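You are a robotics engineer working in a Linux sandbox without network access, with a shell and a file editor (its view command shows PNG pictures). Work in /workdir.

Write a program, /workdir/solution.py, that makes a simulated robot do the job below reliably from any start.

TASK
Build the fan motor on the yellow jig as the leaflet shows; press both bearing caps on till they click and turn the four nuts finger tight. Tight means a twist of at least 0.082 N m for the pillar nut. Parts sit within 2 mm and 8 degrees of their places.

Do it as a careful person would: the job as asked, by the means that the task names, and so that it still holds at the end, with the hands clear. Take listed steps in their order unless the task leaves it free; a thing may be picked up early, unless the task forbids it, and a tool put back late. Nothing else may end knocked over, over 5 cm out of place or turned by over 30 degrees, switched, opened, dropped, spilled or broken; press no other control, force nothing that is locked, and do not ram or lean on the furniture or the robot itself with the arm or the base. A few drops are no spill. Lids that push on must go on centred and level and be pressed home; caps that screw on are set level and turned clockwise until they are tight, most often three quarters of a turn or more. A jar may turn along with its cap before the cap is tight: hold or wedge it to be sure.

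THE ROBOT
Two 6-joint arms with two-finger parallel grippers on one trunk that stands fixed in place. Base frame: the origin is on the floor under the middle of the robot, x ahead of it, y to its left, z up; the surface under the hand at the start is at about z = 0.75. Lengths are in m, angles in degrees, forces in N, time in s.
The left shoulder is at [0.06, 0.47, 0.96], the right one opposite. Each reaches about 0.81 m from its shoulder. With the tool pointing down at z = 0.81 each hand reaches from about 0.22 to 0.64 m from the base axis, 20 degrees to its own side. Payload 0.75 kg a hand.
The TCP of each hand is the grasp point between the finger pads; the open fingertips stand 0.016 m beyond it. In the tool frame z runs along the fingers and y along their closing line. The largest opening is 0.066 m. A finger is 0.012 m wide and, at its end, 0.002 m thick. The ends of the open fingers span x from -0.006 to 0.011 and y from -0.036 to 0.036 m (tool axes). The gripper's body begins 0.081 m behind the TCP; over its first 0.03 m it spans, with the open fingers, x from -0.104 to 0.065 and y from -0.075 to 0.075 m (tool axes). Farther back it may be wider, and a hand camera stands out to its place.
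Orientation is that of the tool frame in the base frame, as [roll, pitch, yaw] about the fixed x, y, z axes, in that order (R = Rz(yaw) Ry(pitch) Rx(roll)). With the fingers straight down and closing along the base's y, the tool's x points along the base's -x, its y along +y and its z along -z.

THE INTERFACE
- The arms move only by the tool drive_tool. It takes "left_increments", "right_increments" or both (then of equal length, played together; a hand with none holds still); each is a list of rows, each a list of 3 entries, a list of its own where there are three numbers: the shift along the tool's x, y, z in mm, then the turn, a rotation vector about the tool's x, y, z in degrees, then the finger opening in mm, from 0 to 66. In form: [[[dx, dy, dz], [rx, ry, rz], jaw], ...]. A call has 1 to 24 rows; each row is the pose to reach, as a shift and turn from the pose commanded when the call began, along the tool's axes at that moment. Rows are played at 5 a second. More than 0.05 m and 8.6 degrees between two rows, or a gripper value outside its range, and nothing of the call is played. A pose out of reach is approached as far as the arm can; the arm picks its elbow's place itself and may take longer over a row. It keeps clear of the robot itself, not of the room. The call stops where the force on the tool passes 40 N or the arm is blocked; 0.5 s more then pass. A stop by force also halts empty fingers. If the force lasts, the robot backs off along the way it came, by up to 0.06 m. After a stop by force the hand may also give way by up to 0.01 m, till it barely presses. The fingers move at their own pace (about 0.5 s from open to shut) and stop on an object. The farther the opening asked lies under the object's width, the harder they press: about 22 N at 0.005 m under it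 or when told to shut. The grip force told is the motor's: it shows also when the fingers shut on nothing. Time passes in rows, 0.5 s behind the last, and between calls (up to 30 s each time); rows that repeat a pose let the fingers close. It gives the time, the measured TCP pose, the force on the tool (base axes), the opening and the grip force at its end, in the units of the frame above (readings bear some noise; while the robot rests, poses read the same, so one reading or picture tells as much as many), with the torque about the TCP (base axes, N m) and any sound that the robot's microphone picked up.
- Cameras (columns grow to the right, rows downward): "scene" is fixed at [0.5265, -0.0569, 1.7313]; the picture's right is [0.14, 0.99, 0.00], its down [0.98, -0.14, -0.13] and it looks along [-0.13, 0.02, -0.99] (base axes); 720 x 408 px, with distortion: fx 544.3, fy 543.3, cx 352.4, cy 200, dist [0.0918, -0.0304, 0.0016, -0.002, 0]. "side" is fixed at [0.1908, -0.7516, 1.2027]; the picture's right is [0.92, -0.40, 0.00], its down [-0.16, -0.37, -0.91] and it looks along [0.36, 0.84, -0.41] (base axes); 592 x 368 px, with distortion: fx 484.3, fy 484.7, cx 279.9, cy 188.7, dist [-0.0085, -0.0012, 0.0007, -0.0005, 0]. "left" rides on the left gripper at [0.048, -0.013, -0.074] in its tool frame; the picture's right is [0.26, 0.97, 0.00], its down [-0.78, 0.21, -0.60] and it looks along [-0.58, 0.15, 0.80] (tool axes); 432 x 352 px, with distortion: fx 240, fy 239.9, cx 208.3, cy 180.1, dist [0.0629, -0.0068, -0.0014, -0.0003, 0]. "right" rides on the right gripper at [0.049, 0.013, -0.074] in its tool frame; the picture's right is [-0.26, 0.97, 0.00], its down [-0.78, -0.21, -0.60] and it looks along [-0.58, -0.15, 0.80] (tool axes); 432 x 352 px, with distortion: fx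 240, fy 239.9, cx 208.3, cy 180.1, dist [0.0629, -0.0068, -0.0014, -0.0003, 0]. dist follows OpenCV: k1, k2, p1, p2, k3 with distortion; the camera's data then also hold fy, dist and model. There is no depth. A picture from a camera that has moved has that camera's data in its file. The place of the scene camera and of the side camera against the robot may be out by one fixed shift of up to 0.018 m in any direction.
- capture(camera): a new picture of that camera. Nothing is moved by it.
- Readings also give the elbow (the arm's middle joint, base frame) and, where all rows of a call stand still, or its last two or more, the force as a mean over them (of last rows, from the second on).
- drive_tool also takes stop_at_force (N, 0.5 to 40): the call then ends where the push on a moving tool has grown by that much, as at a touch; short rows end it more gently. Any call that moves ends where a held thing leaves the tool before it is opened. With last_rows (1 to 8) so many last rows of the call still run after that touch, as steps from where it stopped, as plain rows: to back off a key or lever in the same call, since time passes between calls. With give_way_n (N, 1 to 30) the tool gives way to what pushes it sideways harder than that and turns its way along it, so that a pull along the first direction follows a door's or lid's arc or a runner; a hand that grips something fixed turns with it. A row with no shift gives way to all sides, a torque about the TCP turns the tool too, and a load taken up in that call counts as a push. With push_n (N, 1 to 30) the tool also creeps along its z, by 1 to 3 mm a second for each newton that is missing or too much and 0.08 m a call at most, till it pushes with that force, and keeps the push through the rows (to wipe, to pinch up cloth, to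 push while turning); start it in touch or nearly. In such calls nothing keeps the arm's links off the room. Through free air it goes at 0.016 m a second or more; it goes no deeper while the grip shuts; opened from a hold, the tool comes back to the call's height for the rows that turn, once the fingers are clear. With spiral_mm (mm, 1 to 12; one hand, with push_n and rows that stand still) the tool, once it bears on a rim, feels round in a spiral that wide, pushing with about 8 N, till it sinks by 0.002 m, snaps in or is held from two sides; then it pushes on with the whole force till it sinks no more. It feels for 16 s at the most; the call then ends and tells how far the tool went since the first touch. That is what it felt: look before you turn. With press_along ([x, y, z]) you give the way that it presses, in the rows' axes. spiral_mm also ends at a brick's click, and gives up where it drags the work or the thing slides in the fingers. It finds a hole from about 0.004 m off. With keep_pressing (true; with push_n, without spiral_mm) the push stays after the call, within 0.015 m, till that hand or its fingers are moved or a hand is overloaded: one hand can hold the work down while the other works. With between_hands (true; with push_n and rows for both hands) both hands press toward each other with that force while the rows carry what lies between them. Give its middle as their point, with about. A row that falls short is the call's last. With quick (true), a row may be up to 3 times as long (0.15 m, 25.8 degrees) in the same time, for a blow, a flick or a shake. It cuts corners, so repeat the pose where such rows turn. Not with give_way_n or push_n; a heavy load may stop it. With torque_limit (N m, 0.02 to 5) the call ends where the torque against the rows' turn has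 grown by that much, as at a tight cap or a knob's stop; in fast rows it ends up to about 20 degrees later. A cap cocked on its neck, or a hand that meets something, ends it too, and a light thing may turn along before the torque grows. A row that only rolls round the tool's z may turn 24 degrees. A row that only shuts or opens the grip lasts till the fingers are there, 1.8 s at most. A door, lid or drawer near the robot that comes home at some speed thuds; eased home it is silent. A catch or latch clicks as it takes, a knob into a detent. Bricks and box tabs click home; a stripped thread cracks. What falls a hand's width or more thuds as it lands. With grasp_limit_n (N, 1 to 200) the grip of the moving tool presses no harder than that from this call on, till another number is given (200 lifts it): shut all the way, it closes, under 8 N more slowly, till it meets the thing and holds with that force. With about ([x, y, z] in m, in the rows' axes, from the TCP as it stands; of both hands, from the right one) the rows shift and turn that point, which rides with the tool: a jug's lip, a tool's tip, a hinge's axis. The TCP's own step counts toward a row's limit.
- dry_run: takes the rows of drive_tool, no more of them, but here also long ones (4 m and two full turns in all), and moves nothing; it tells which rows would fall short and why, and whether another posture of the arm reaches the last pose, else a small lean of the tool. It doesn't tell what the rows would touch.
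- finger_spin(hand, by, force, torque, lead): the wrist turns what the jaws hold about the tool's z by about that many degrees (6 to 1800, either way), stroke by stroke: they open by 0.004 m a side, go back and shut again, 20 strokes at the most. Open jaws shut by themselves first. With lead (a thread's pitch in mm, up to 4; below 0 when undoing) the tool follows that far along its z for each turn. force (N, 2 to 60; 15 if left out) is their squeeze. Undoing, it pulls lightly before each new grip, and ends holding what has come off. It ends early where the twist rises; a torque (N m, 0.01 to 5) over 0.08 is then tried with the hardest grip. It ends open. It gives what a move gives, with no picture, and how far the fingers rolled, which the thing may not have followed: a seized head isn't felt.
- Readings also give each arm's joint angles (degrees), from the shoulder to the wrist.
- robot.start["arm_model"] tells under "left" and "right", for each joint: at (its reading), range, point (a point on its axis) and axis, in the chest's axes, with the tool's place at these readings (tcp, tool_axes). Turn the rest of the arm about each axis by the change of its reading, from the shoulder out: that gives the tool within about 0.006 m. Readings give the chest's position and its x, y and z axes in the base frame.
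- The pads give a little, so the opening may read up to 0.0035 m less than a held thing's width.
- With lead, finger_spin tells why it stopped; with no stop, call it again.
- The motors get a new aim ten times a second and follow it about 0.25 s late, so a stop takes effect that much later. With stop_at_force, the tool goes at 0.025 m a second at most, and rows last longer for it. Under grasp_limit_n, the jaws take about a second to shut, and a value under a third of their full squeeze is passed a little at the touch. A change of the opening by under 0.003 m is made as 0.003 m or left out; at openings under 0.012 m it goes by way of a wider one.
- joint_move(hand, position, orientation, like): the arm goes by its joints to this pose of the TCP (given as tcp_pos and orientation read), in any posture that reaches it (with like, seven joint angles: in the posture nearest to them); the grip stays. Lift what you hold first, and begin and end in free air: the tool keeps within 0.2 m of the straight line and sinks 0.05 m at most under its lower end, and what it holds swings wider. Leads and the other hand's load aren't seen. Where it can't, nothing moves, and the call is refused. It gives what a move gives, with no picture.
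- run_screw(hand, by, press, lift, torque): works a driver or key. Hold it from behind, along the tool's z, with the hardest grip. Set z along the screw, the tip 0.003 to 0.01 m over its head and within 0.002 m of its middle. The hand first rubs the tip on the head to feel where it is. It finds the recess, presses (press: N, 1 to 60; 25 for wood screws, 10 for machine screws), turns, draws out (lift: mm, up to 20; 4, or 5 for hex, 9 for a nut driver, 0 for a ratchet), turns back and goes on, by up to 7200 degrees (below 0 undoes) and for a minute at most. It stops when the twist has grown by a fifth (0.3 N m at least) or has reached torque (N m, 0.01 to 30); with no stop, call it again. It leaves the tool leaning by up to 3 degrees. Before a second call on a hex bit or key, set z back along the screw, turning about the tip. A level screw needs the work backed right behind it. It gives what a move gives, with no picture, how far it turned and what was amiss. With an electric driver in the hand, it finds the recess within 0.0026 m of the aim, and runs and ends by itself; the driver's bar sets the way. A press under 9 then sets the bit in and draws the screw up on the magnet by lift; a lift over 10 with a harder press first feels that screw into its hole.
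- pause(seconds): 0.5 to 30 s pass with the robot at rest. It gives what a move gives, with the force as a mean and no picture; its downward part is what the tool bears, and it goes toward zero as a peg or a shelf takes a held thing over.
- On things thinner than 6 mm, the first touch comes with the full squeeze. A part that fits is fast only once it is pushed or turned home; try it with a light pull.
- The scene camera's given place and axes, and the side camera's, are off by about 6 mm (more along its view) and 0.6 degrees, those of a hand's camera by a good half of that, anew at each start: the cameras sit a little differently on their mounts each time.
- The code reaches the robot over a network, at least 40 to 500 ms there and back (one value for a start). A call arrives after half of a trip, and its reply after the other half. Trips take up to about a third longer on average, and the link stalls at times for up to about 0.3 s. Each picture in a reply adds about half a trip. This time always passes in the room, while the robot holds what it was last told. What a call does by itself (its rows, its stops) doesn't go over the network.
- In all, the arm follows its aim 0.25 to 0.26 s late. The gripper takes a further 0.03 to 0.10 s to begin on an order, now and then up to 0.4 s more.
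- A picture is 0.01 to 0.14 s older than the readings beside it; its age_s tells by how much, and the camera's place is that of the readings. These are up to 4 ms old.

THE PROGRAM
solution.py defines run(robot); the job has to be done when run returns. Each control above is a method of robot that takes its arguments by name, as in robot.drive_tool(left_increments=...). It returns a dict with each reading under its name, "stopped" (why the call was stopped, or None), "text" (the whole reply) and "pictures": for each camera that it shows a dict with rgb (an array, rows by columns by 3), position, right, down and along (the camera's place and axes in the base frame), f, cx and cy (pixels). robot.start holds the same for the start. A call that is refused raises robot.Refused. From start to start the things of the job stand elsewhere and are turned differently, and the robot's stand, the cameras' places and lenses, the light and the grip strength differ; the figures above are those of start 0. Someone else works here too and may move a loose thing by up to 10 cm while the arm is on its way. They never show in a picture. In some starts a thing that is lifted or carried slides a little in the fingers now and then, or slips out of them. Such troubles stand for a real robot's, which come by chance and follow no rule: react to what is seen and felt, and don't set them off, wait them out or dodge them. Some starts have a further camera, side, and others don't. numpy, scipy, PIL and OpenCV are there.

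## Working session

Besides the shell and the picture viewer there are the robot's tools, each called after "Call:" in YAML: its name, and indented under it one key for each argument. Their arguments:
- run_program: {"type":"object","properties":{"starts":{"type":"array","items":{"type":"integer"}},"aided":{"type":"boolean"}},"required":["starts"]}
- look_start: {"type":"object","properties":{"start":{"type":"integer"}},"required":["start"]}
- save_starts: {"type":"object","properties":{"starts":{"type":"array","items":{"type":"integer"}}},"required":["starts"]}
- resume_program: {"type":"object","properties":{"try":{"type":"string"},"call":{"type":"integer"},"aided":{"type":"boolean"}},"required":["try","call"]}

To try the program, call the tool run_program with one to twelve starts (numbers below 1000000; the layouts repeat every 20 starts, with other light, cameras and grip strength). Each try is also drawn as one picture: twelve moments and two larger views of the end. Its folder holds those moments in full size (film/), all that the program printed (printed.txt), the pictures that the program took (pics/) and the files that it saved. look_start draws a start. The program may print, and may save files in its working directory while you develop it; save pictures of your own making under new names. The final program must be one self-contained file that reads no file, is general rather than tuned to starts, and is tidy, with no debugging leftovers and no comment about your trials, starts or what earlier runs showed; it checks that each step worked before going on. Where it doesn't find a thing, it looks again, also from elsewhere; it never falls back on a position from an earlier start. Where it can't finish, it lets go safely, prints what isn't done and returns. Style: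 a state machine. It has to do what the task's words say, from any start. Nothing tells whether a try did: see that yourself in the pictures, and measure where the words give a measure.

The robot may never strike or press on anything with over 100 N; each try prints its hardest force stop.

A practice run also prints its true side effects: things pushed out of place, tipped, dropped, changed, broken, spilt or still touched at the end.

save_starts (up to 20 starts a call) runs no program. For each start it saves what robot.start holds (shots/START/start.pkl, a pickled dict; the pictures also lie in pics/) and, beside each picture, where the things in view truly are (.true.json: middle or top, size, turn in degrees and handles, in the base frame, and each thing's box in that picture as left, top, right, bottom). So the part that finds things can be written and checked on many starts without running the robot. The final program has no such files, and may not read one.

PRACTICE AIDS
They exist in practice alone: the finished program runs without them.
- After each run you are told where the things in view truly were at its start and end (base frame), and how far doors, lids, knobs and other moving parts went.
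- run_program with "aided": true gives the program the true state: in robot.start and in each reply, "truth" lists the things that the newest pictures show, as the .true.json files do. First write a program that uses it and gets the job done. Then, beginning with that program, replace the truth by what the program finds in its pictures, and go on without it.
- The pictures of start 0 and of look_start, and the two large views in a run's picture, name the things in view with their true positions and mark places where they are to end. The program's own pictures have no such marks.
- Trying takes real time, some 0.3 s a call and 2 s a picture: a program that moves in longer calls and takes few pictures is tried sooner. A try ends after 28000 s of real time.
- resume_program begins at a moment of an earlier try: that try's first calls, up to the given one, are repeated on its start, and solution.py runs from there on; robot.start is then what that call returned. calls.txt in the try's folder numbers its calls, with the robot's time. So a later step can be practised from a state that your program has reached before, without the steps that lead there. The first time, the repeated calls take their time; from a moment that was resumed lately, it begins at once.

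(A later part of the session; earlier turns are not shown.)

```bash
cd /workdir; cat src/f_map.py; cat dev/wrap.py build.py solution.py
```

```text
TABLE_HEIGHT, TRAY_HEIGHT = 750., 8.
CELL = 2.
GRID = np.stack(np.meshgrid(np.arange(220, 760, CELL), np.arange(-520, 520, CELL), indexing='ij'), -1)


def tints(view):
    """Each pixel's colour against the mat's, which is the commonest blue of the first picture of a camera."""
    if not hasattr(view, 'tint'):
        c = np.log(view.img + 8) @ np.float32([[1 / 3, 1, -.5], [1 / 3, 0, 1], [1 / 3, -1, -.5]])
        owner = getattr(view, 'arm', view)
        if not hasattr(owner, 'mat_colour'):
            owner.mat_colour = np.median(c[c[..., 1] < np.percentile(c[..., 1], 2) + .15], axis=0)
        view.tint = c - owner.mat_colour
    return view.tint


def likeness(view, colour):
    """How near each pixel is to a colour, from 0 to 1."""
    d = (tints(view) - np.float32(colour)) / np.float32([.45, .14 + .16 * colour[1], .04 + .03 * colour[1]])
    return np.exp(-.5 * (d * d).sum(2))


def from_above(view, image, z):
    """A picture as it would lie on the grid at this height; 0 where the camera doesn't see."""
    C = view.local(np.dstack([GRID, np.full(GRID.shape[:2], z)]))
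    return view.sample(image, view.pixels(C)) * (C[..., 2] > 30)


def ring_mean(plan, r0, r1):
    n = int(r1 / CELL) + 1
    r = np.hypot(*np.mgrid[-n:n + 1, -n:n + 1]) * CELL
    kernel = np.clip(np.minimum(r - r0, r1 - r) / CELL + .8, 0, 1)
    return cv2.filter2D(plan, -1, kernel / kernel.sum())


def peaks(score, radius, least, most):
    """The places of the highest maxima of a score on the grid."""
    size = 2 * int(radius / CELL) + 1
    cells = np.argwhere((score == cv2.dilate(score, np.ones((size, size)))) & (score > least))
    return [GRID[i, j] for i, j in sorted(cells, key=lambda c: -score[c[0], c[1]])[:most]]


def guess_jig(view):
    """Roughly where a view shows a yellow block with blue around it."""
    z, jig = TABLE_HEIGHT + TRAY_HEIGHT, KINDS['jig']
    yellow = ring_mean(from_above(view, likeness(view, jig.colour), z + JIG_TOP), 0, 50)
    blue = ring_mean(from_above(view, likeness(view, (0, 0, 0)), z), 70, 100)
    return [np.r_[xy, z] for xy in peaks(yellow * np.minimum(blue * 4, 1), 60, .2, 1)]


def patch_points(body):
    r0, r1, z = KINDS[body.name].patch
    R, p = body.world()
    r, a = np.meshgrid(np.sqrt(np.linspace(r0 ** 2, r1 ** 2, 4)), np.arange(16) * np.pi / 8)
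    return np.c_[(r * np.cos(a)).ravel(), (r * np.sin(a)).ravel(), np.full(r.size, z)] @ R.T + p


def resemblance(views, body, things):
    """How well the pictures bear a body out: the shares of its edges and of its colour, and the pixels of edge in view."""
    others = [b for b in things if b is not body]
    edges, colour, X = np.zeros(2), [], patch_points(body)
    for view in views:
        share, length = Edges(view, [body], others).seek(1.5).agreement()
        edges += share * length, length
        uv = view.project(X)
        uv = uv[view.inside(uv) & view.clear(X, others)]
        if len(uv):
            colour += list(view.sample(likeness(view, KINDS[body.name].colour), uv))
    return edges[0] / max(edges[1], 1), np.mean(colour) if colour else 0., edges[1]


def credit(views, body, things):
    """From 0 to 1: how sure it is that the pictures show this body."""
    edges, colour, length = resemblance(views, body, things)
    return edges * min(colour / .4, 1) ** .7 * min(length / 50, 1)


def stand_loose(body, shift):
    """Let a fit slide and turn a standing part."""
    return body.loosen((shift, shift, .01), (.01, .01, 3 * shift if KINDS[body.name].period else .01))


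def try_out(view, name, p, things, shift, lean=.01):
    """The body of a kind, near a place, that fits a view best."""
    kind, bodies = KINDS[name], []
    for yaw in np.arange(0, kind.period or 1, 22.5):
        body = Body(kind.shape, Rz(yaw), p, name=name).loosen(shift, (lean, lean, 10 if kind.period else .01))
        search([(view, [body])], body, things, tries=80 if lean < 1 else 200)
        found = fit([(view, [body])], [body], things, spans=(2.5, 1.5))[0]
        bodies.append((np.prod(found.agreement()) / (found.agreement()[1] + 30), body))
    return max(bodies, key=lambda b: b[0])[1].fix()


class Bench:
    """What is known of the mat, the jig and the parts."""

    def __init__(self, p):
        self.jig = Body(KINDS['jig'].shape, p=p, name='jig')
        self.things, self.stands = [self.jig], []
        self.mat = Frame(p=p)
        self.mat_half = np.zeros(2)

    def outline(self, views):
        """Find the mat's rectangle: the blue that reaches the jig."""
        z = self.jig.p[2]
        blue = np.any([from_above(v, likeness(v, (0, 0, 0)), z) > .45 for v in views], axis=0)
        labels = cv2.connectedComponents(cv2.morphologyEx(np.uint8(blue), cv2.MORPH_OPEN, np.ones((4, 4))))[1]
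        near = np.bincount(labels[np.linalg.norm(GRID - self.jig.p[:2], axis=2) < 110])
        mat = np.isin(labels, 1 + np.nonzero(near[1:] > 60)[0])
        if mat.any():
            middle, size, turn = cv2.minAreaRect(np.float32(GRID[mat]))
            self.mat = Frame(Rz(wrap(turn, 90)), (*middle, z))
            self.mat_half = np.roll(size, int(round((turn - wrap(turn, 90)) / 90))) / 2

    def off_mat(self, xy):
        """How far these places lie outside the mat; below 0 on it."""
        return (np.abs((xy - self.mat.p[:2]) @ self.mat.R[:2, :2]) - self.mat_half).max(-1)

    def floor(self, xy):
        return self.jig.p[2] - TRAY_HEIGHT * (self.off_mat(xy) > 0)

    def anchor(self, views):
        """Fix the jig, and the hands' views against it. Returns the views that show it."""
        sighted = []
        for view in views:
            for p in guess_jig(view):
                jig = try_out(view, 'jig', p, [], 9, lean=3)
                if credit([view], jig, []) > .4:
                    sighted.append((view, jig))
        if sighted:
            self.jig.p = np.r_[np.mean([jig.p[:2] for _, jig in sighted], axis=0), self.jig.p[2]]
            self.jig.R = Rz(wrap(bearing(sighted[0][1].R[:, 0]), 90))
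            for view, jig in sighted:
                turn = self.jig.R @ Rz(90 * round((bearing(jig.R[:, 0]) - bearing(self.jig.R[:, 0])) / 90)) @ jig.R.T
                view.tool.R, view.tool.p = turn @ view.tool.R, turn @ (view.tool.p - jig.p) + self.jig.p
            self.jig.loosen((40, 40, 5), (.01, .01, 20))
            fit([(view, [self.jig]) for view, _ in sighted], [self.jig] + [view.tool for view, _ in sighted],
                spans=(3, 3, 2, 1.5))
            self.jig.fix()
        return [view for view, _ in sighted]

    def built(self):
        return [b for b in self.things if self.jig in b.chain()]

    def loose(self, name=None):
        return [b for b in self.things if b.parent is None and b is not self.jig and name in (None, b.name)]

    def obstacles(self, but=None):
        return [b for b in self.built() + self.loose() + self.stands if b is not but]

    def shaken(self):
        """The jig, freed for a fit as far as work on it may have moved it."""
        return self.jig.loosen((1.2, 1.2, .01), (.01, .01, 1.5))

    def forget(self, views, least):
        """Drop the loose parts that aren't where these views should show them."""
        for body in self.loose():
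            if resemblance(views, body, self.things)[2] > 40 and credit(views, body, self.things) < least:
                self.things.remove(body)

    def missing(self):
        return [name for name, kind in KINDS.items() if sum(b.name == name for b in self.things) < kind.count]

    def discover(self, views, names):
        """Add the parts of these kinds that some views show on the mat and that aren't known yet."""
        guesses, z = [], self.jig.p[2]
        for name, view in product(names, views):
            kind = KINDS[name]
            r0, r1, height = kind.patch
            plan = from_above(view, likeness(view, kind.colour), z + kind.stand + height)
            score = ring_mean(plan, r0, r1) - .7 * ring_mean(plan, kind.radius + 4, kind.radius + 10)
            score = cv2.GaussianBlur(score, (0, 0), 1.2) * (self.off_mat(GRID) < 0)
            bodies = [Body(kind.shape, p=(*xy, z + kind.stand), name=name) for xy in peaks(score, kind.radius * 1.5, .14, 14)]
            for body in [b for b in bodies if self.vacant(view, b)][:kind.count + 2]:
                if not any(b.name == name and np.linalg.norm(b.p - body.p) < 12 and s > .55 for s, b, _ in guesses):
                    body = try_out(view, name, body.p, self.things, (4.5, 4.5, .01))
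                    if credit([view], body, self.things) > .25:
                        fit([(v, [body]) for v in views], [stand_loose(body, 3)], self.things, spans=(2.5, 1.5))
                        guesses.append((credit(views, body.fix(), self.things), body, view))
        for score, body, view in sorted(guesses, key=lambda g: -g[0]):
            if score > .42 and body.name in self.missing() and self.vacant(view, body):
                self.things.append(body)

    def vacant(self, view, body):
        """Whether nothing that is known accounts for the place where a view shows this body."""
        X = patch_points(body)
        behind = X + unit(X - view.frame.world()[1]) * 100
        return view.clear(behind, self.things).mean() > .6 and view.inside(view.project(X)).mean() > .6

    def adjust(self, views):
        """Fit the loose parts and some views together."""
        bodies = [stand_loose(b, 3) for b in self.loose()]
        fit([(v, self.things) for v in views], bodies + [v.tool for v in views], spans=(3, 2.5, 2, 1.5))
        for b in bodies:
            b.fix()

    def complete(self, views):
        """Look for the missing parts, the large ones first."""
        for least in (10, 0, 0):
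            self.discover(views, [name for name in self.missing() if KINDS[name].radius > least])
"""dev wrapper round core.Job: logs, overlays, checkpoints"""
import pickle,sys,os,time,glob,traceback,builtins
from core import *
import core
np.set_printoptions(precision=2,suppress=True,linewidth=220)
def log(*a): builtins.print(*a,file=open('log.txt','a'))
class Tap:
    def __init__(s,robot,n=0): s.r=robot; s.n=n; s.start=robot.start; s.Refused=robot.Refused; s.clock=0
    def __getstate__(s): return dict(n=s.n,clock=s.clock)
    def __setstate__(s,d): s.__dict__.update(d)
    def __getattr__(s,k):
        if k.startswith('__') or k in('r','n','clock'): raise AttributeError(k)
        f=getattr(s.r,k)
        def g(**kw):
            try: o=f(**kw)
            except s.Refused as e:
                s.n+=COUNT_REFUSED; builtins.print(s.n,k,'REFUSED',str(e)[:150],file=open('trace.txt','a')); raise
            s.n+=1
            if k!='capture':
                s.clock=o['clock']
                extra=[l for l in o['text'].split('\n') if not l.startswith(('clock','left_','right_','chest','stops so','stopped in','left joints','right joints'))]
                n=kw.get('hand') or ('left' if 'left_increments' in kw else 'right')
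                builtins.print(s.n,k[:5],n[0],len(kw.get(n+'_increments',())),o['clock'],np.array(o[n+'_tcp_pos'])*1000,o[n+'_joint angles'],o[n+'_wrist_force'],o[n+'_wrist_torque'][2],o[n+'_finger_gap'],file=open('trace.txt','a'))
                if extra or o['stopped']: log('   !!',s.n,k,str(o['stopped'])[:120],str(extra)[:300])
            return o
        return g
COUNT_REFUSED=1
def draw(view,bodies,others=(),s=2,crop=None,gamma=.7,span=2,flip=True):
    im=cv2.resize((255*(view.rgb[...,::-1]/255.)**gamma).astype(np.uint8),None,fx=s,fy=s,interpolation=cv2.INTER_CUBIC)
    if bodies:
      e=Edges(view,bodies,others).seek(span); r=e.misses()
      for uv,w,m in zip(e.uv,e.weight/np.maximum(e.share,1e-6),r):
        c=(0,255,0) if w>.3 and abs(m)<.7 else ((0,255,255) if w>.3 else (255,0,255))
        cv2.circle(im,tuple(np.round((uv+.5)*s-.5).astype(int)),0 if s<3 else 1,c,-1)
    if crop is not None:
        x,y,w,h=[int(v*s) for v in crop]; x=max(0,min(x,im.shape[1]-w)); y=max(0,min(y,im.shape[0]-h)); im=im[y:y+h,x:x+w]
    return np.ascontiguousarray(im[::-1,::-1]) if flip else im
View.__getstate__=lambda s:{k:v for k,v in s.__dict__.items() if k not in('img','gx','gy','nearest','tint')}
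def _set(s,d):
    s.__dict__.update(d); View.__init__(s,dict(rgb=s.rgb,f=s.focal[0],fy=s.focal[1],cx=s.centre[0],cy=s.centre[1],dist=s.dist),s.frame,s.screens)
View.__setstate__=_set
_settle=Arm.settle
def settle(a,*x,**k):
    n=a.robot.n; m=_settle(a,*x,**k); log('   ',a.robot.n,'settle',a.name[0],a.robot.n-n,m); return m
Arm.settle=settle
_sink=Arm.sink
def sink(a,d):
    p=a.pose()[1]; _sink(a,d); log('   ',a.robot.n,'sink',round(d,1),a.pose()[1]-p,'F',a.force)
Arm.sink=sink
def say(*a): log('>>>',*a); (builtins.print(*a) if 'is done' not in str(a) else None)
core.print=say
class Dev(Job):
    keep=True
    def see(s,arms,*loose):
        before=[(b.R.copy(),b.p.copy()) for b in loose]
        os.makedirs('see',exist_ok=True)
        views=super().see(arms,*loose); T=s.bench.things; J=s.bench.jig.p
        t='    %d see'%s.robot.n
        for v in views:
            e=Edges(v,T).seek(1.5); d=v.tool.offset(); t+=' %s %.2f/%d sur %s %.1f'%(v.arm.name[0],*e.agreement(),d[:3].round(1),np.degrees(np.linalg.norm(d[3:])))
        for b,(R,p) in zip(loose,before):
            t+=' | %s %.2f %.2f %d moved %s %s at %s %s'%(b.name,*resemblance(views,b,T),(b.p-p).round(1),to_rv(b.R@R.T).round(0),(b.world()[1]-J).round(1),to_rv(b.world()[0]).round(0))
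        log(t); s.last=views
        if s.keep: cv2.imwrite('see/%04d.jpg'%s.robot.n,np.hstack([draw(v,T) for v in views]),[1,88])
        return views
    def advance(s):
        if s.state in(State.CHOOSE,State.FIT,State.TIGHTEN,State.RECOVER,State.PRESS,State.CHECK):
            s.last=None; os.makedirs('st',exist_ok=True); pickle.dump(s,open('st/%d.pkl'%s.robot.n,'wb'))
        log(s.robot.n,'t=%d'%s.robot.clock,s.state.name,s.done,STEPS[min(s.done,18)].name)
        was=s.state; r=super().advance()
        if was is State.CHOOSE and r is State.PICK: p=s.plan; log('    plan %.2f'%p.score,p.arm.name,p.part.p,p.tilt,round(p.take),round(p.give),p.spot)
        if was in(State.SURVEY,State.FIND) and s.bench: log('    map',s.bench.jig.p,round(bearing(s.bench.jig.R[:,0]),1),s.bench.mat.p,s.bench.mat_half,'missing',s.bench.missing(),[(b.name,*b.p.round().astype(int).tolist()[:2]) for b in s.bench.loose()])
        if s.done>=getattr(s,'until',99): return None
        return r
    def wrench(s,g,h):
        r=super().wrench(g,h); log('   ',s.robot.n,'wrench',g.arm.name[0],g[1:],r[0],r[1].round(1)); return r
    def nut_height(s,arm,h):
        r=super().nut_height(arm,h); log('   ',s.robot.n,'nut height',round(r,2),round(bearing(s.plan.part.R[:,0])%60),np.round(resemblance(s.last,s.plan.part,s.bench.things),2),'jig',s.bench.jig.p[:2],round(bearing(s.bench.jig.R[:,0]),1)); return r
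    def wiggle(s,p):
        super().wiggle(p); log('   ',s.robot.n,'wiggled',round(s.held_height(),1))
def go(robot,run=None,call=None,until=99,state=None):
    if run:
        j=pickle.load(open(glob.glob('/workdir/runs/%s*'%run)[0]+'/st/%d.pkl'%call,'rb')); t=j.robot; t.r,t.start,t.Refused=robot,robot.start,robot.Refused
        for b in j.bench.things: b.shape=KINDS[b.name].shape
        if 'built' in j.bench.__dict__:
            for b in j.bench.__dict__.pop('built')[1:]: b.move_to(j.bench.jig)
        if state: j.state=State[state]
    else: j=Dev(Tap(robot))
    j.until=until
    try: j.run()
    except Exception: log(traceback.format_exc()); builtins.print(traceback.format_exc()[-700:])
    builtins.print('END',j.robot.n,j.robot.clock,'done',j.done)
import glob,sys
src='\n\n'.join(open(f).read().strip('\n')+'\n' for f in sorted(glob.glob('/workdir/src/*.py')))
open('/workdir/dev/core.py','w').write(src)
if len(sys.argv)>1: open('/workdir/solution.py','w').write(src)
import sys; sys.path.insert(0,'/workdir/dev')
from wrap import go
def run(robot): go(robot,until=2)
```

```bash
cd /workdir; sed -n 1,330p src/g_job.py
```

```text
MOST_STRAIN = 3.15
THREAD_PITCH, FINGER_TIGHT, SPANNER = .8, .082, 11.2


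class State(Enum):
    SURVEY = auto()
    CHOOSE = auto()
    FIND = auto()
    PICK = auto()
    HAND_OVER = auto()
    FIT = auto()
    CHECK = auto()
    PRESS = auto()
    TIGHTEN = auto()
    NEXT = auto()
    RECOVER = auto()
    FINISH = auto()


class Plan(NamedTuple):
    score: float
    arm: Arm
    part: Body
    tilt: float
    take: float
    give: float
    spot: np.ndarray = None


class Stroke(NamedTuple):
    arm: Arm
    tilt: float
    span: float
    first: float


def require(condition, otherwise):
    if not condition:
        raise Trouble(otherwise)


class Hands:
    """The two arms at the bench: seeing, and moving clear of the things and of each other."""

    def __init__(self, robot):
        self.robot, self.bench = robot, None
        self.arms = [Arm(robot, 'left'), Arm(robot, 'right')]

    def other(self, arm):
        return self.arms[arm is self.arms[0]]

    def see(self, arms, *loose):
        """Take pictures with these hands, and fit the hands and some loosened bodies to them."""
        views = [arm.look() for arm in arms]
        tools = {arm: Frame(*arm.pose()) for arm in self.arms} | {view.arm: view.tool for view in views}
        things = self.bench.things
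        for arm, tool in tools.items():
            if arm.load:
                arm.load.parent = tool
        for view in views:
            view.screens += fingers(tools[self.other(view.arm)], self.other(view.arm).gap)
            marks = [(view, [b for b in things if b in self.bench.obstacles() and (b not in loose or b is self.bench.jig)])]
            search(marks, view.tool, things, tries=60)
            fit(marks, [view.tool], things, spans=(3, 2))
        for body in loose:
            search([(view, [b for b in things if body in b.chain()]) for view in views], body, things, tries=100)
        fit([(view, things) for view in views], [view.tool for view in views] + list(loose), spans=(3, 2, 1.5))
        for view in views:
            view.arm.learn(view)
        for body in loose:
            body.fix()
        return views

    def room(self, arm, pose, hand):
        """How far a hand at a pose is from the things and from the mat."""
        R, p = pose
        return min(clearance(R, p, hand, self.bench.obstacles(), 15), (hand @ R[2]).min() + p[2] - self.bench.jig.p[2] - 4)

    def route(self, arm, R, p, jaw):
        """Joint readings up, across and down to a pose, as three lists."""
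        A, b = arm.pose(arm.goal)
        hands = [hand_skin(arm.gap, arm.load)] + ([] if arm.load else [hand_skin(jaw)])
        for z in max(b[2], p[2]) + np.arange(0, 200, 10):
            start, end = np.r_[b[:2], z], np.r_[p[:2], z]
            q0, q1 = arm.joints(A, start), arm.joints(R, end)
            way = np.linspace(q0, q1, arm.rows_between(q0, q1, 12, 5) + 1)
            if all(self.room(arm, arm.pose(q), hand) > 11 for q in way for hand in hands):
                break
        return (arm.line(A, start, 14) if z > b[2] + 1 else [], arm.swing(q0, q1),
                arm.line(R, p, 18, (R, end)) if z > p[2] + 1 else [])

    def travel(self, arm, R, p, jaw=None, alone=False):
        """Go to a pose over the things; the other hand gives way first if it has to."""
        jaw = arm.jaw if jaw is None else jaw
        up, across, down = self.route(arm, R, p, jaw)
        if not alone:
            self.make_room(arm, [arm.pose(q) for q in up + across + down])
        arm.follow(up + across + down, [arm.jaw] * len(up) + [jaw] * len(across + down))

    def make_room(self, arm, poses):
        other = self.other(arm)
        there = other.pose()
        if not other.load and min(apart(pose, there) for pose in poses) < 14:
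            self.withdraw(other)

    def withdraw(self, arm):
        """Draw a hand back to its own side."""
        z = self.bench.jig.p[2]
        self.travel(arm, attitude(30 * arm.side, 25), np.array([400, -250 * arm.side, z + 180]), OPEN, alone=True)

    def back_off(self, arm):
        """Rise from a part that has been let go, to where the camera sees it."""
        R, p = arm.pose(arm.goal)
        arm.go(R, p + 20 * UP, pace=7)
        self.travel(arm, R, p + 25 * UP - 70 * R[:, 2], OPEN)

    def watch(self, arm, parts, worker):
        """Bring a hand's camera to where it sees these parts while the other hand works."""
        pose = lookout(arm, parts, worker, self.bench.obstacles())
        if pose is None:
            self.withdraw(arm)
        elif np.linalg.norm(pose[1] - arm.pose()[1]) > 12 or np.linalg.norm(to_rv(pose[0] @ arm.pose()[0].T)) > 4:
            self.travel(arm, *pose, OPEN)

    def lift(self, arm, height):
        """Raise what a hand has gripped; far out, where the shoulder is too weak for it, by the other joints."""
        R, p = arm.pose(arm.goal)
        if arm.strain(arm.goal) < MOST_STRAIN:
            arm.go(R, p + height * UP, pace=8)
            if arm.q[1] < arm.goal[1] + 1.5:
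                return
            arm.halt()
        inward, hand = bearing(arm.shoulder - p), hand_skin(arm.gap, arm.load)
        paths = [self.hauling(arm, inward + turn) for turn in (0, -20, 20)]
        path = max(paths, key=lambda path: min(min(self.room(arm, arm.pose(q), hand) for q in path[4:]), 8))
        self.make_room(arm, [arm.pose(q) for q in path])
        arm.follow(path)

    @staticmethod
    def hauling(arm, direction):
        """Joint readings up and then along a direction, with the shoulder still and the hand yawing instead."""
        (R, p), yaw, path = arm.pose(arm.goal), 0, []
        for shift in [7.5 * UP] * 4 + [Rz(direction) @ [7.5, 0, 0]] * 16:
            p = p + shift
            while arm.joints(Rz(yaw) @ R, p)[1] < arm.goal[1] and abs(yaw) < 70:
                yaw -= .25 * arm.side
            path.append(arm.joints(Rz(yaw) @ R, p))
            path[-1][1] = arm.goal[1]
        return path

    def let_go(self, arm, jaw):
        """Open a hand on what it has set down."""
        arm.load.parent = Frame(*arm.pose())
        arm.load.move_to(None)
        heavy, arm.load, arm.weight = arm.weight > 1, None, 0.
        if heavy:
            arm.follow([arm.goal])
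        arm.grip(min(jaw, OPEN), grasp_limit_n=200)


class Job(Hands):
    """The state machine that builds the motor. Each state's method returns the next state."""

    def __init__(self, robot):
        super().__init__(robot)
        self.state, self.failed, self.plan = State.SURVEY, None, None
        self.done = self.troubles = self.clicks = 0

    def run(self):
        while self.state:
            self.state = self.advance()

    def advance(self):
        try:
            return getattr(self, self.state.name.lower())()
        except (Trouble, self.robot.Refused) as trouble:
            print(f'{self.state.name.lower()}, step {self.done + 1}: {trouble}')
            self.troubles += 1
            if self.state is State.FINISH:
                return None
            if self.state is not State.RECOVER:
                self.failed = self.state
            return State.RECOVER if self.troubles < 3 else State.FINISH

    @property
    def step(self):
        return STEPS[self.done]

    def axis(self, guide, height):
        """The point, at a height over the mat, on the line along which a guide takes the step's part."""
        R, p = self.guide(guide).world()
        p = p + R @ [*self.step.at, 0]
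        return p + R[:, 2] * (self.bench.jig.p[2] + height - p[2]) / R[2, 2]

    def guide(self, name):
        return max((b for b in self.bench.built() if b.name == name), key=lambda b: b.world()[1][2])

    def seat(self, height):
        return self.axis(self.step.stages[-1][0], height)

    def carrying(self, point, yaw=None):
        """The tool's pose that holds the part upright at a point."""
        R = upright(self.plan.part, self.plan.give, bearing(self.bench.jig.R[:, 0]) if yaw is None else yaw)
        return R, point - R @ self.plan.part.p

    def held_at(self, point=np.zeros(3)):
        """Where a point of the held part is, by the arm's readings."""
        R, p = self.plan.arm.pose()
        return R @ (self.plan.part.R @ point + self.plan.part.p) + p

    def held_height(self):
        return self.held_at()[2] - self.bench.jig.p[2]

    def holds(self, arm):
        return -4.5 < arm.gap - self.step.width < 2

    def look_round(self, across, heading, tilt, ahead=0):
        """Bring each hand's camera over its own side of the mat."""
        mat = self.bench.mat
        reach = np.abs(mat.R[1, :2]) @ self.bench.mat_half
        for arm in self.arms:
            self.travel(arm, *vantage(arm, mat.p + [ahead, -arm.side * across * reach, 0], heading * arm.side, tilt), OPEN)

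    def survey(self):
        """Find the jig, the mat and the parts."""
        for arm in self.arms:
            arm.halt()
        guesses = []
        for camera in self.robot.start['pictures']:
            if not guesses:
                pic = self.robot.capture(camera=camera)['pictures'][camera]
                guesses = guess_jig(View(pic, Frame(camera_axes(pic), np.array(pic['position']) * 1000)))
        require(guesses, 'no camera shows the jig')
        self.bench = bench = Bench(guesses[0])
        for aside, heading in ((140, 15), (90, 30), (30, 45)):
            for arm in self.arms:
                self.travel(arm, *vantage(arm, bench.jig.p + [15, -arm.side * aside, 0], heading * arm.side, 25), OPEN)
            views = bench.anchor([arm.look() for arm in self.arms])
            if len(views) == 2:
                break
        require(len(views) == 2, 'the hands do not see the jig')
        for view in views:
            view.arm.learn(view)
        bench.outline(views)
        bench.discover(views, [name for name in bench.missing() if KINDS[name].radius > 10])
        self.look_round(.59, 50, 12)
        views += self.see(self.arms)
        bench.adjust(views)
        bench.forget(views, .55)
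        bench.complete(views)
        bench.adjust(views)
        bench.outline(views)
        bench.stands = [Body(ARMATURE_BLOCK, p=np.r_[b.p[:2], bench.jig.p[2]]) for b in bench.loose('armature')]
        return State.CHOOSE

    def find(self):
        """Look for the step's part from one place after another."""
        for place in ((.46, 15, 25), (.59, 50, 12), (.25, 30, 15), (.75, 0, 10), (.4, 20, 5, -60), (.45, 35, 20, 50)):
            self.look_round(*place)
            views = self.see(self.arms)
            self.bench.forget(views, .2)
            self.bench.complete(views)
            if self.bench.loose(self.step.name):
                return State.CHOOSE
        raise Trouble(f'no {self.step.name} is to be seen')

    def weigh_up(self, arm, part, spot=None):
        """The best way for an arm to take a part to its seat, or to a spot on the table."""
        step, bench, plans = self.step, self.bench, []
        bodies = bench.obstacles(part)
        for tilt in step.tilts:
            taking, take = best_heading(arm, step, part.p, bearing(part.R[:, 0]), tilt, [step.width + 12], bodies, (0, 25, 50))
            if spot is not None:
                giving, give = best_heading(arm, step, spot, 0, tilt, [step.width + 6], bodies, (0, 25, 50))
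            elif step.name == 'nut':
                span, give = widest_stroke(arm, step, self.seat(step.rest), tilt, bodies)
                giving = .2 + span / 300 if span else -1
            else:
                giving, give = best_heading(arm, step, self.seat(step.low + 3), bearing(bench.jig.R[:, 0]), tilt,
                                            [step.width, step.width + 5], bodies, (0, 10, 25, 45, 65))
            plans.append(Plan(min(taking, giving) - .08 * len(plans), arm, part, tilt, take, give, spot))
            if plans[-1].score > .6:
                break
        return max(plans, key=lambda plan: plan.score)

    def table_spot(self):
        """A free place on the table before the mat, which both arms reach."""
        bench, kind = self.bench, KINDS[self.step.name]
        places = [np.array([x, y]) for x in np.arange(500, 280, -4.) for y in (0, 40, -40, 80, -80)]
        places = [xy for xy in places if bench.off_mat(xy) > 56
                  and all(np.linalg.norm(b.p[:2] - xy) > 80 for b in bench.loose() if b is not self.plan.part)]
        xy = min(places, key=lambda xy: np.linalg.norm(xy - [500, 0]) + abs(xy[1]))
        return np.r_[xy, bench.floor(xy) + FOOT.get(self.step.name, 0)]

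    def choose(self):
        """Decide which part to take with which arm; where neither reaches both it and its seat, it is handed over."""
        parts = self.bench.loose(self.step.name)
        if not parts:
            return State.FIND
        pairs = sorted(product(self.arms, parts),
                       key=lambda pair: (pair[0].name != self.step.hand, np.linalg.norm(pair[1].p - pair[0].shoulder)))
        plans = []
        for arm, part in pairs:
            plan = self.weigh_up(arm, part)
            plans.append(plan._replace(score=plan.score - .4 * (arm.name != self.step.hand)))
            if plans[-1].score > .1:
                break
        self.plan = max(plans, key=lambda plan: plan.score)
        if self.plan.score < -.1:
            spot = self.table_spot()
            self.plan = max((self.weigh_up(arm, part, spot) for arm, part in pairs
                             if np.linalg.norm(part.p - spot) > 30), key=lambda plan: plan.score, default=self.plan)
        require(self.plan.score > -.3, f'the {self.step.name} is out of reach')
        return State.PICK

    def post_watcher(self):
        """Put the free hand where it sees the part go on."""
        step, plan = self.step, self.plan
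        heights = [entry for _, entry, _ in step.stages[::-1]]
        parts = [Body(plan.part.shape, p=self.seat(z), name=step.name) for z in heights]
        worker = [grasp_pose(step, self.seat(z), plan.give, plan.tilt) for z in heights + [step.low, 125, 160]]
        worker.append((worker[0][0], worker[0][1] + 25 * UP - 70 * worker[0][0][:, 2]))
        self.watch(self.other(plan.arm), parts, worker)

    def pick(self):
        """Grip the part and lift it."""
        step, plan, bench = self.step, self.plan, self.bench
        arm, part, kind = plan.arm, plan.part, KINDS[step.name]
        R, p = grasp_pose(step, part.p, plan.take, plan.tilt)
        self.travel(arm, R, p + 25 * UP, min(step.width + 13, OPEN))
```

```bash
cd /workdir; sed -n 330,600p src/g_job.py
```

```text
        self.travel(arm, R, p + 25 * UP, min(step.width + 13, OPEN))
        views = self.see([arm], part.loosen((2, 2, .3), (.01, .01, 5 if kind.period else .01)))
        if credit(views, part, bench.things) < .35:
            print(f'the {step.name} is not where it was')
            bench.things.remove(part)
            bench.discover(views, [step.name])
            require(bench.loose(step.name), f'no {step.name} is in sight')
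            return State.CHOOSE
        heading = plan.take + (wrap(bearing(part.R[:, 0]) - plan.take, kind.period) if kind.period else 0)
        miss = arm.settle(*grasp_pose(step, part.p, heading, plan.tilt), *((1.2, 1.2) if kind.weight else (.8, .7)))
        require(miss[2] < 3, f'the fingers do not get down to the {step.name}')
        arm.grip(0, grasp_limit_n=2 if step.name == 'felt' else 200)
        require(self.holds(arm), f'the fingers have not shut on the {step.name}')
        part.move_to(Frame(*arm.pose()))
        part.p[1] = 0
        arm.load, arm.weight, arm.goal = part, kind.weight, arm.q
        self.lift(arm, 50 if step.name == 'armature' else 30)
        self.track([arm])
        return State.FIT if plan.spot is None else State.HAND_OVER

    def track(self, arms, *loose):
        """See how the held part sits in the fingers."""
        arm, part = self.plan.arm, self.plan.part
        R, p = part.R, part.p
        for shift, turn in ((1, 3.5), (4, 12)):
            require(self.holds(arm), f'the {part.name} has left the fingers')
            part.R, part.p = R, p
            views = self.see(arms, part.loosen((shift, .35 * shift, shift), (turn / 2, turn, turn / 2)), *loose)
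            if resemblance(views, part, self.bench.things)[0] > .42:
                return
            loose = ()
        raise Trouble(f'the {part.name} is not seen in the fingers')

    def set_down(self, spot):
        """Stand the held part on a spot and let go of it."""
        arm, part = self.plan.arm, self.plan.part
        self.travel(arm, *self.carrying(spot + 12 * UP, 0))
        self.track([arm])
        arm.go(*self.carrying(spot - 3 * UP, 0), pace=3)
        self.let_go(arm, self.step.width + 12)
        part.R = Rz(bearing(part.R[:, 0]))
        self.back_off(arm)
        self.see([arm], part.loosen((2, 2, 1.5), (.01, .01, 3)))

    def hand_over(self):
        """Leave the part where the other arm reaches it."""
        self.set_down(self.plan.spot)
        return State.CHOOSE

    def enter(self, guide, entry, tolerance):
        """Centre the held part over a guide and start it on."""
        arm, part, step = self.plan.arm, self.plan.part, self.step
        nose = min(part.shape.slabs[:, 5].min(), 0) * UP
        low = max(entry - 7, step.low)
        on = max(entry - 3, step.rest + 2.5, low + 3.5)
        for attempt in range(3):
            for _ in range(3):
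                arm.settle(*self.carrying(self.axis(guide, entry + 4)), tolerance, 1.5, part.R @ nose + part.p)
                self.track(self.arms, *self.loosened(guide))
                if np.hypot(*(self.held_at(nose) - self.axis(guide, entry))[:2]) < tolerance + .2:
                    break
            arm.sink(max(self.held_height() - low, 1))
            if self.held_height() > on:
                self.wiggle(self.axis(guide, low))
            if self.held_height() <= on:
                return
            arm.go(*self.carrying(self.axis(guide, entry + 10)), pace=5)
        raise Trouble(f'the {step.name} does not go on')

    def loosened(self, guide):
        """The guide, freed for a fit as far as it has play."""
        body = self.guide(guide)
        if guide == 'armature':
            return [body.loosen((.3, .3, .3), (.7, .7, .01))]
        return [body.loosen((.4, .4, .2), .01)] if guide == 'bush' else []

    def wiggle(self, point):
        """Feel round a point with the held part."""
        R, p = self.carrying(point)
        arm = self.plan.arm
        arm.follow([arm.joints(R, p + Rz(a) @ [r, 0, 0]) for r in (1, 1.6, 2.2) for a in np.arange(7) * 360 / 7]
                   + [arm.joints(R, p)])

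    def fit(self):
        """Bring the held part over its seat and lower it all the way."""
        arm, step = self.plan.arm, self.step
        guide, entry, _ = step.stages[0]
        self.post_watcher()
        self.travel(arm, *self.carrying(self.axis(guide, entry + 17)))
        self.track(self.arms, *self.loosened(guide))
        self.clicks = arm.clicks
        for stage in step.stages:
            self.enter(*stage)
        if step.name == 'nut':
            return State.TIGHTEN
        if step.low < step.stages[-1][1] - 7:
            arm.go(*self.carrying(self.seat(step.low)), pace=6)
        if self.held_height() > step.low + 5.5:
            self.wiggle(self.seat(step.low))
        self.let_go(arm, step.width + (8 if KINDS[step.name].weight else 5))
        self.back_off(arm)
        return State.CHECK

    def check(self):
        """See that the part sits in its place."""
        step, part, bench = self.step, self.plan.part, self.bench
        seat, square = self.seat(step.rest), KINDS[step.name].period == 90
        part.R, part.p = bench.jig.R.copy(), seat.copy()
        views = self.see(self.arms, part.loosen((1.2, 1.2, 2), (2.5, 2.5, 2 if square else .01)))
        off = part.p - seat
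        require(resemblance(views, part, bench.things)[0] > .4, f'the {step.name} is not seen in its place')
        require(np.hypot(*off[:2]) < 2.5 and abs(off[2]) < 2.5 and slant(part.R) < 8, f'the {step.name} is not seated')
        if step.name != 'armature':
            part.R = Rz(bearing(part.R[:, 0]))
        part.move_to(bench.jig)
        return State.PRESS if step.name == 'cap' else State.NEXT

    def press(self):
        """Press the cap with the fingertips, harder and harder, till it clicks."""
        arm, cap = self.plan.arm, self.plan.part
        R = attitude(self.plan.give, self.plan.tilt)
        p = cap.world()[1] + cap.shape.slabs[0, 6] * UP - R @ [10.9, 0, TIP]
        self.travel(arm, R, p + 15 * UP, 18)
        self.see(self.arms, cap.loosen((.5, .5, .5), .01))
        p = cap.world()[1] + cap.shape.slabs[0, 6] * UP - R @ [10.9, 0, TIP]
        arm.settle(R, p + 4 * UP, .8, 1.5)
        arm.sink(4)
        aim, give = arm.aim, -np.degrees(arm.forward(arm.q)[2][2]) / 1000 / PRESS_STIFFNESS
        for force in (6, 11, 16, 21, 26, 31):
            arm.drive([aim + give * (force - 2.5), aim + give * force])
            if (arm.clicks > self.clicks and force > 10) or arm.force[2] > 32:
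                break
        arm.drive([aim + give * force / 2, aim])
        self.back_off(arm)
        require(arm.clicks > self.clicks, 'the cap has not clicked')
        self.see(self.arms, cap.loosen((.5, .5, 1), .01))
        return State.NEXT

    def arc(self, grip, height):
        """Joint readings along a clockwise stroke round the nut."""
        headings = np.linspace(grip.first, grip.first - grip.span, int(grip.span / 7) + 2)
        return [grip.arm.joints(*grasp_pose(self.step, self.seat(height), h, grip.tilt)) for h in headings]

    def unwind(self, arm, arc):
        """Open the fingers and go back to the start of a stroke."""
        reached = np.linalg.norm(arc - arm.goal, axis=1).argmin()
        arm.follow([arm.goal] * 2 + arc[reached::-1], self.step.width + 8)

    def spin(self, grip, height):
        """One stroke with the fingers barely shut, like a spanner's, so that they don't drag the jig about."""
        arc, arm = self.arc(grip, height), grip.arm
        turn, back = [arm.goal] * 2 + arc[1:], [arc[-1]] * 2 + arc[-2::-1]
        try:
            arm.follow(turn + back, [SPANNER] * len(turn) + [self.step.width + 8] * len(back))
        except Slip:
            self.unwind(arm, arc)

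    def wrench(self, grip, height):
        """One slow stroke with the hardest squeeze. Returns the twists and the openings that were read."""
        arc, arm, readings = self.arc(grip, height), grip.arm, []
        with suppress(Slip):
            arm.grip(0)
            for q in arc[1:]:
                arm.follow([q])
                readings.append((arm.torque[2], arm.gap))
        self.unwind(arm, arc)
        return np.reshape(readings, (-1, 2)).T

    def nut_height(self, arm, height):
        """See how far down its rod the nut is."""
        nut, bench = self.plan.part, self.bench
        arm.jump(arm.goal)
        bench.things.remove(nut)
        view, = self.see([arm], bench.shaken())
        found = try_out(view, 'nut', self.seat(height), bench.things, (.3, .3, 1.5))
        nut.R, nut.p, nut.parent = found.R, found.p, None
        bench.things.append(nut.move_to(bench.jig))
        require(resemblance([view], nut, bench.things)[0] > .45, 'the nut is not seen on its rod')
        return nut.p[2]

    def tighten(self):
        """Run the nut down by strokes about its rod, till it stands still and the fingers slip over its corners."""
        step, plan, bench = self.step, self.plan, self.bench
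        seat, bodies = self.seat(step.rest), bench.obstacles(plan.part)
        if plan.arm.load:
            self.let_go(plan.arm, step.width + 8)
            plan.part.move_to(bench.jig)
        height = plan.part.p[2]
        grip = max((Stroke(arm, tilt, *widest_stroke(arm, step, seat, tilt, bodies)) for arm in self.arms for tilt in step.tilts),
                   key=lambda g: g.span + 12 * (g.arm is plan.arm) + 6 * (g.tilt == plan.tilt))
        arm = grip.arm
        self.make_room(arm, [arm.pose(q) for q in self.arc(grip, height)])
        R, p = grasp_pose(step, self.seat(height), grip.first, grip.tilt)
        if np.linalg.norm(to_rv(R @ arm.pose()[0].T)) > 4 or np.linalg.norm(p - arm.pose()[1]) > 8:
            if arm is not plan.arm:
                self.withdraw(plan.arm)
            self.travel(arm, R, p + 22 * UP, step.width + 8)
            self.see([arm])
            arm.settle(*grasp_pose(step, self.seat(height), grip.first, grip.tilt), 1, 1.5)
        height = self.nut_height(arm, height)
        strokes = 3 if grip.span > 60 else 6
        for _ in range(16):
            for k in range(strokes):
                self.spin(grip, max(height - k / strokes * THREAD_PITCH, step.rest))
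            before, height = height, self.nut_height(arm, max(height - THREAD_PITCH, step.rest))
            if height < step.rest + 1 and before - height < .3:
                break
        require(height < step.rest + 1, 'the nut does not run down')
        for k in range(4):
            twists, gaps = self.wrench(grip._replace(span=min(grip.span, 60)), height)
            self.nut_height(arm, height)
        self.back_off(arm)
        return State.NEXT

    def next(self):
        print(f'step {self.done + 1} is done: {self.step.name}')
        self.done, self.troubles = self.done + 1, 0
        return State.CHOOSE if self.done < len(STEPS) else State.FINISH

    def recover(self):
        """Get clear of the things and take the step up again from where it stands."""
        if self.failed is State.SURVEY:
            return State.SURVEY
        if self.failed in (State.CHOOSE, State.FIND):
            return State.FIND
        arm, part, bench = self.plan.arm, self.plan.part, self.bench
        if arm.load and self.holds(arm):
            return State.FIT if self.plan.spot is None else State.HAND_OVER
        if arm.load:
            self.let_go(arm, self.step.width + 5)
        else:
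            arm.grip(min(max(arm.gap, self.step.width + 5), OPEN), grasp_limit_n=200)
        self.back_off(arm)
        if self.failed in (State.PRESS, State.TIGHTEN):
            return self.failed
        if part in bench.things:
            bench.things.remove(part)
        return State.FIND

    def finish(self):
        """Let go, draw both hands back and tell what isn't done."""
        print('not done:', ', '.join(step.name for step in STEPS[self.done:]) or 'nothing')
        for arm in self.arms:
            if self.bench and not arm.load:
                self.withdraw(arm)


def run(robot):
    Job(robot).run()
```

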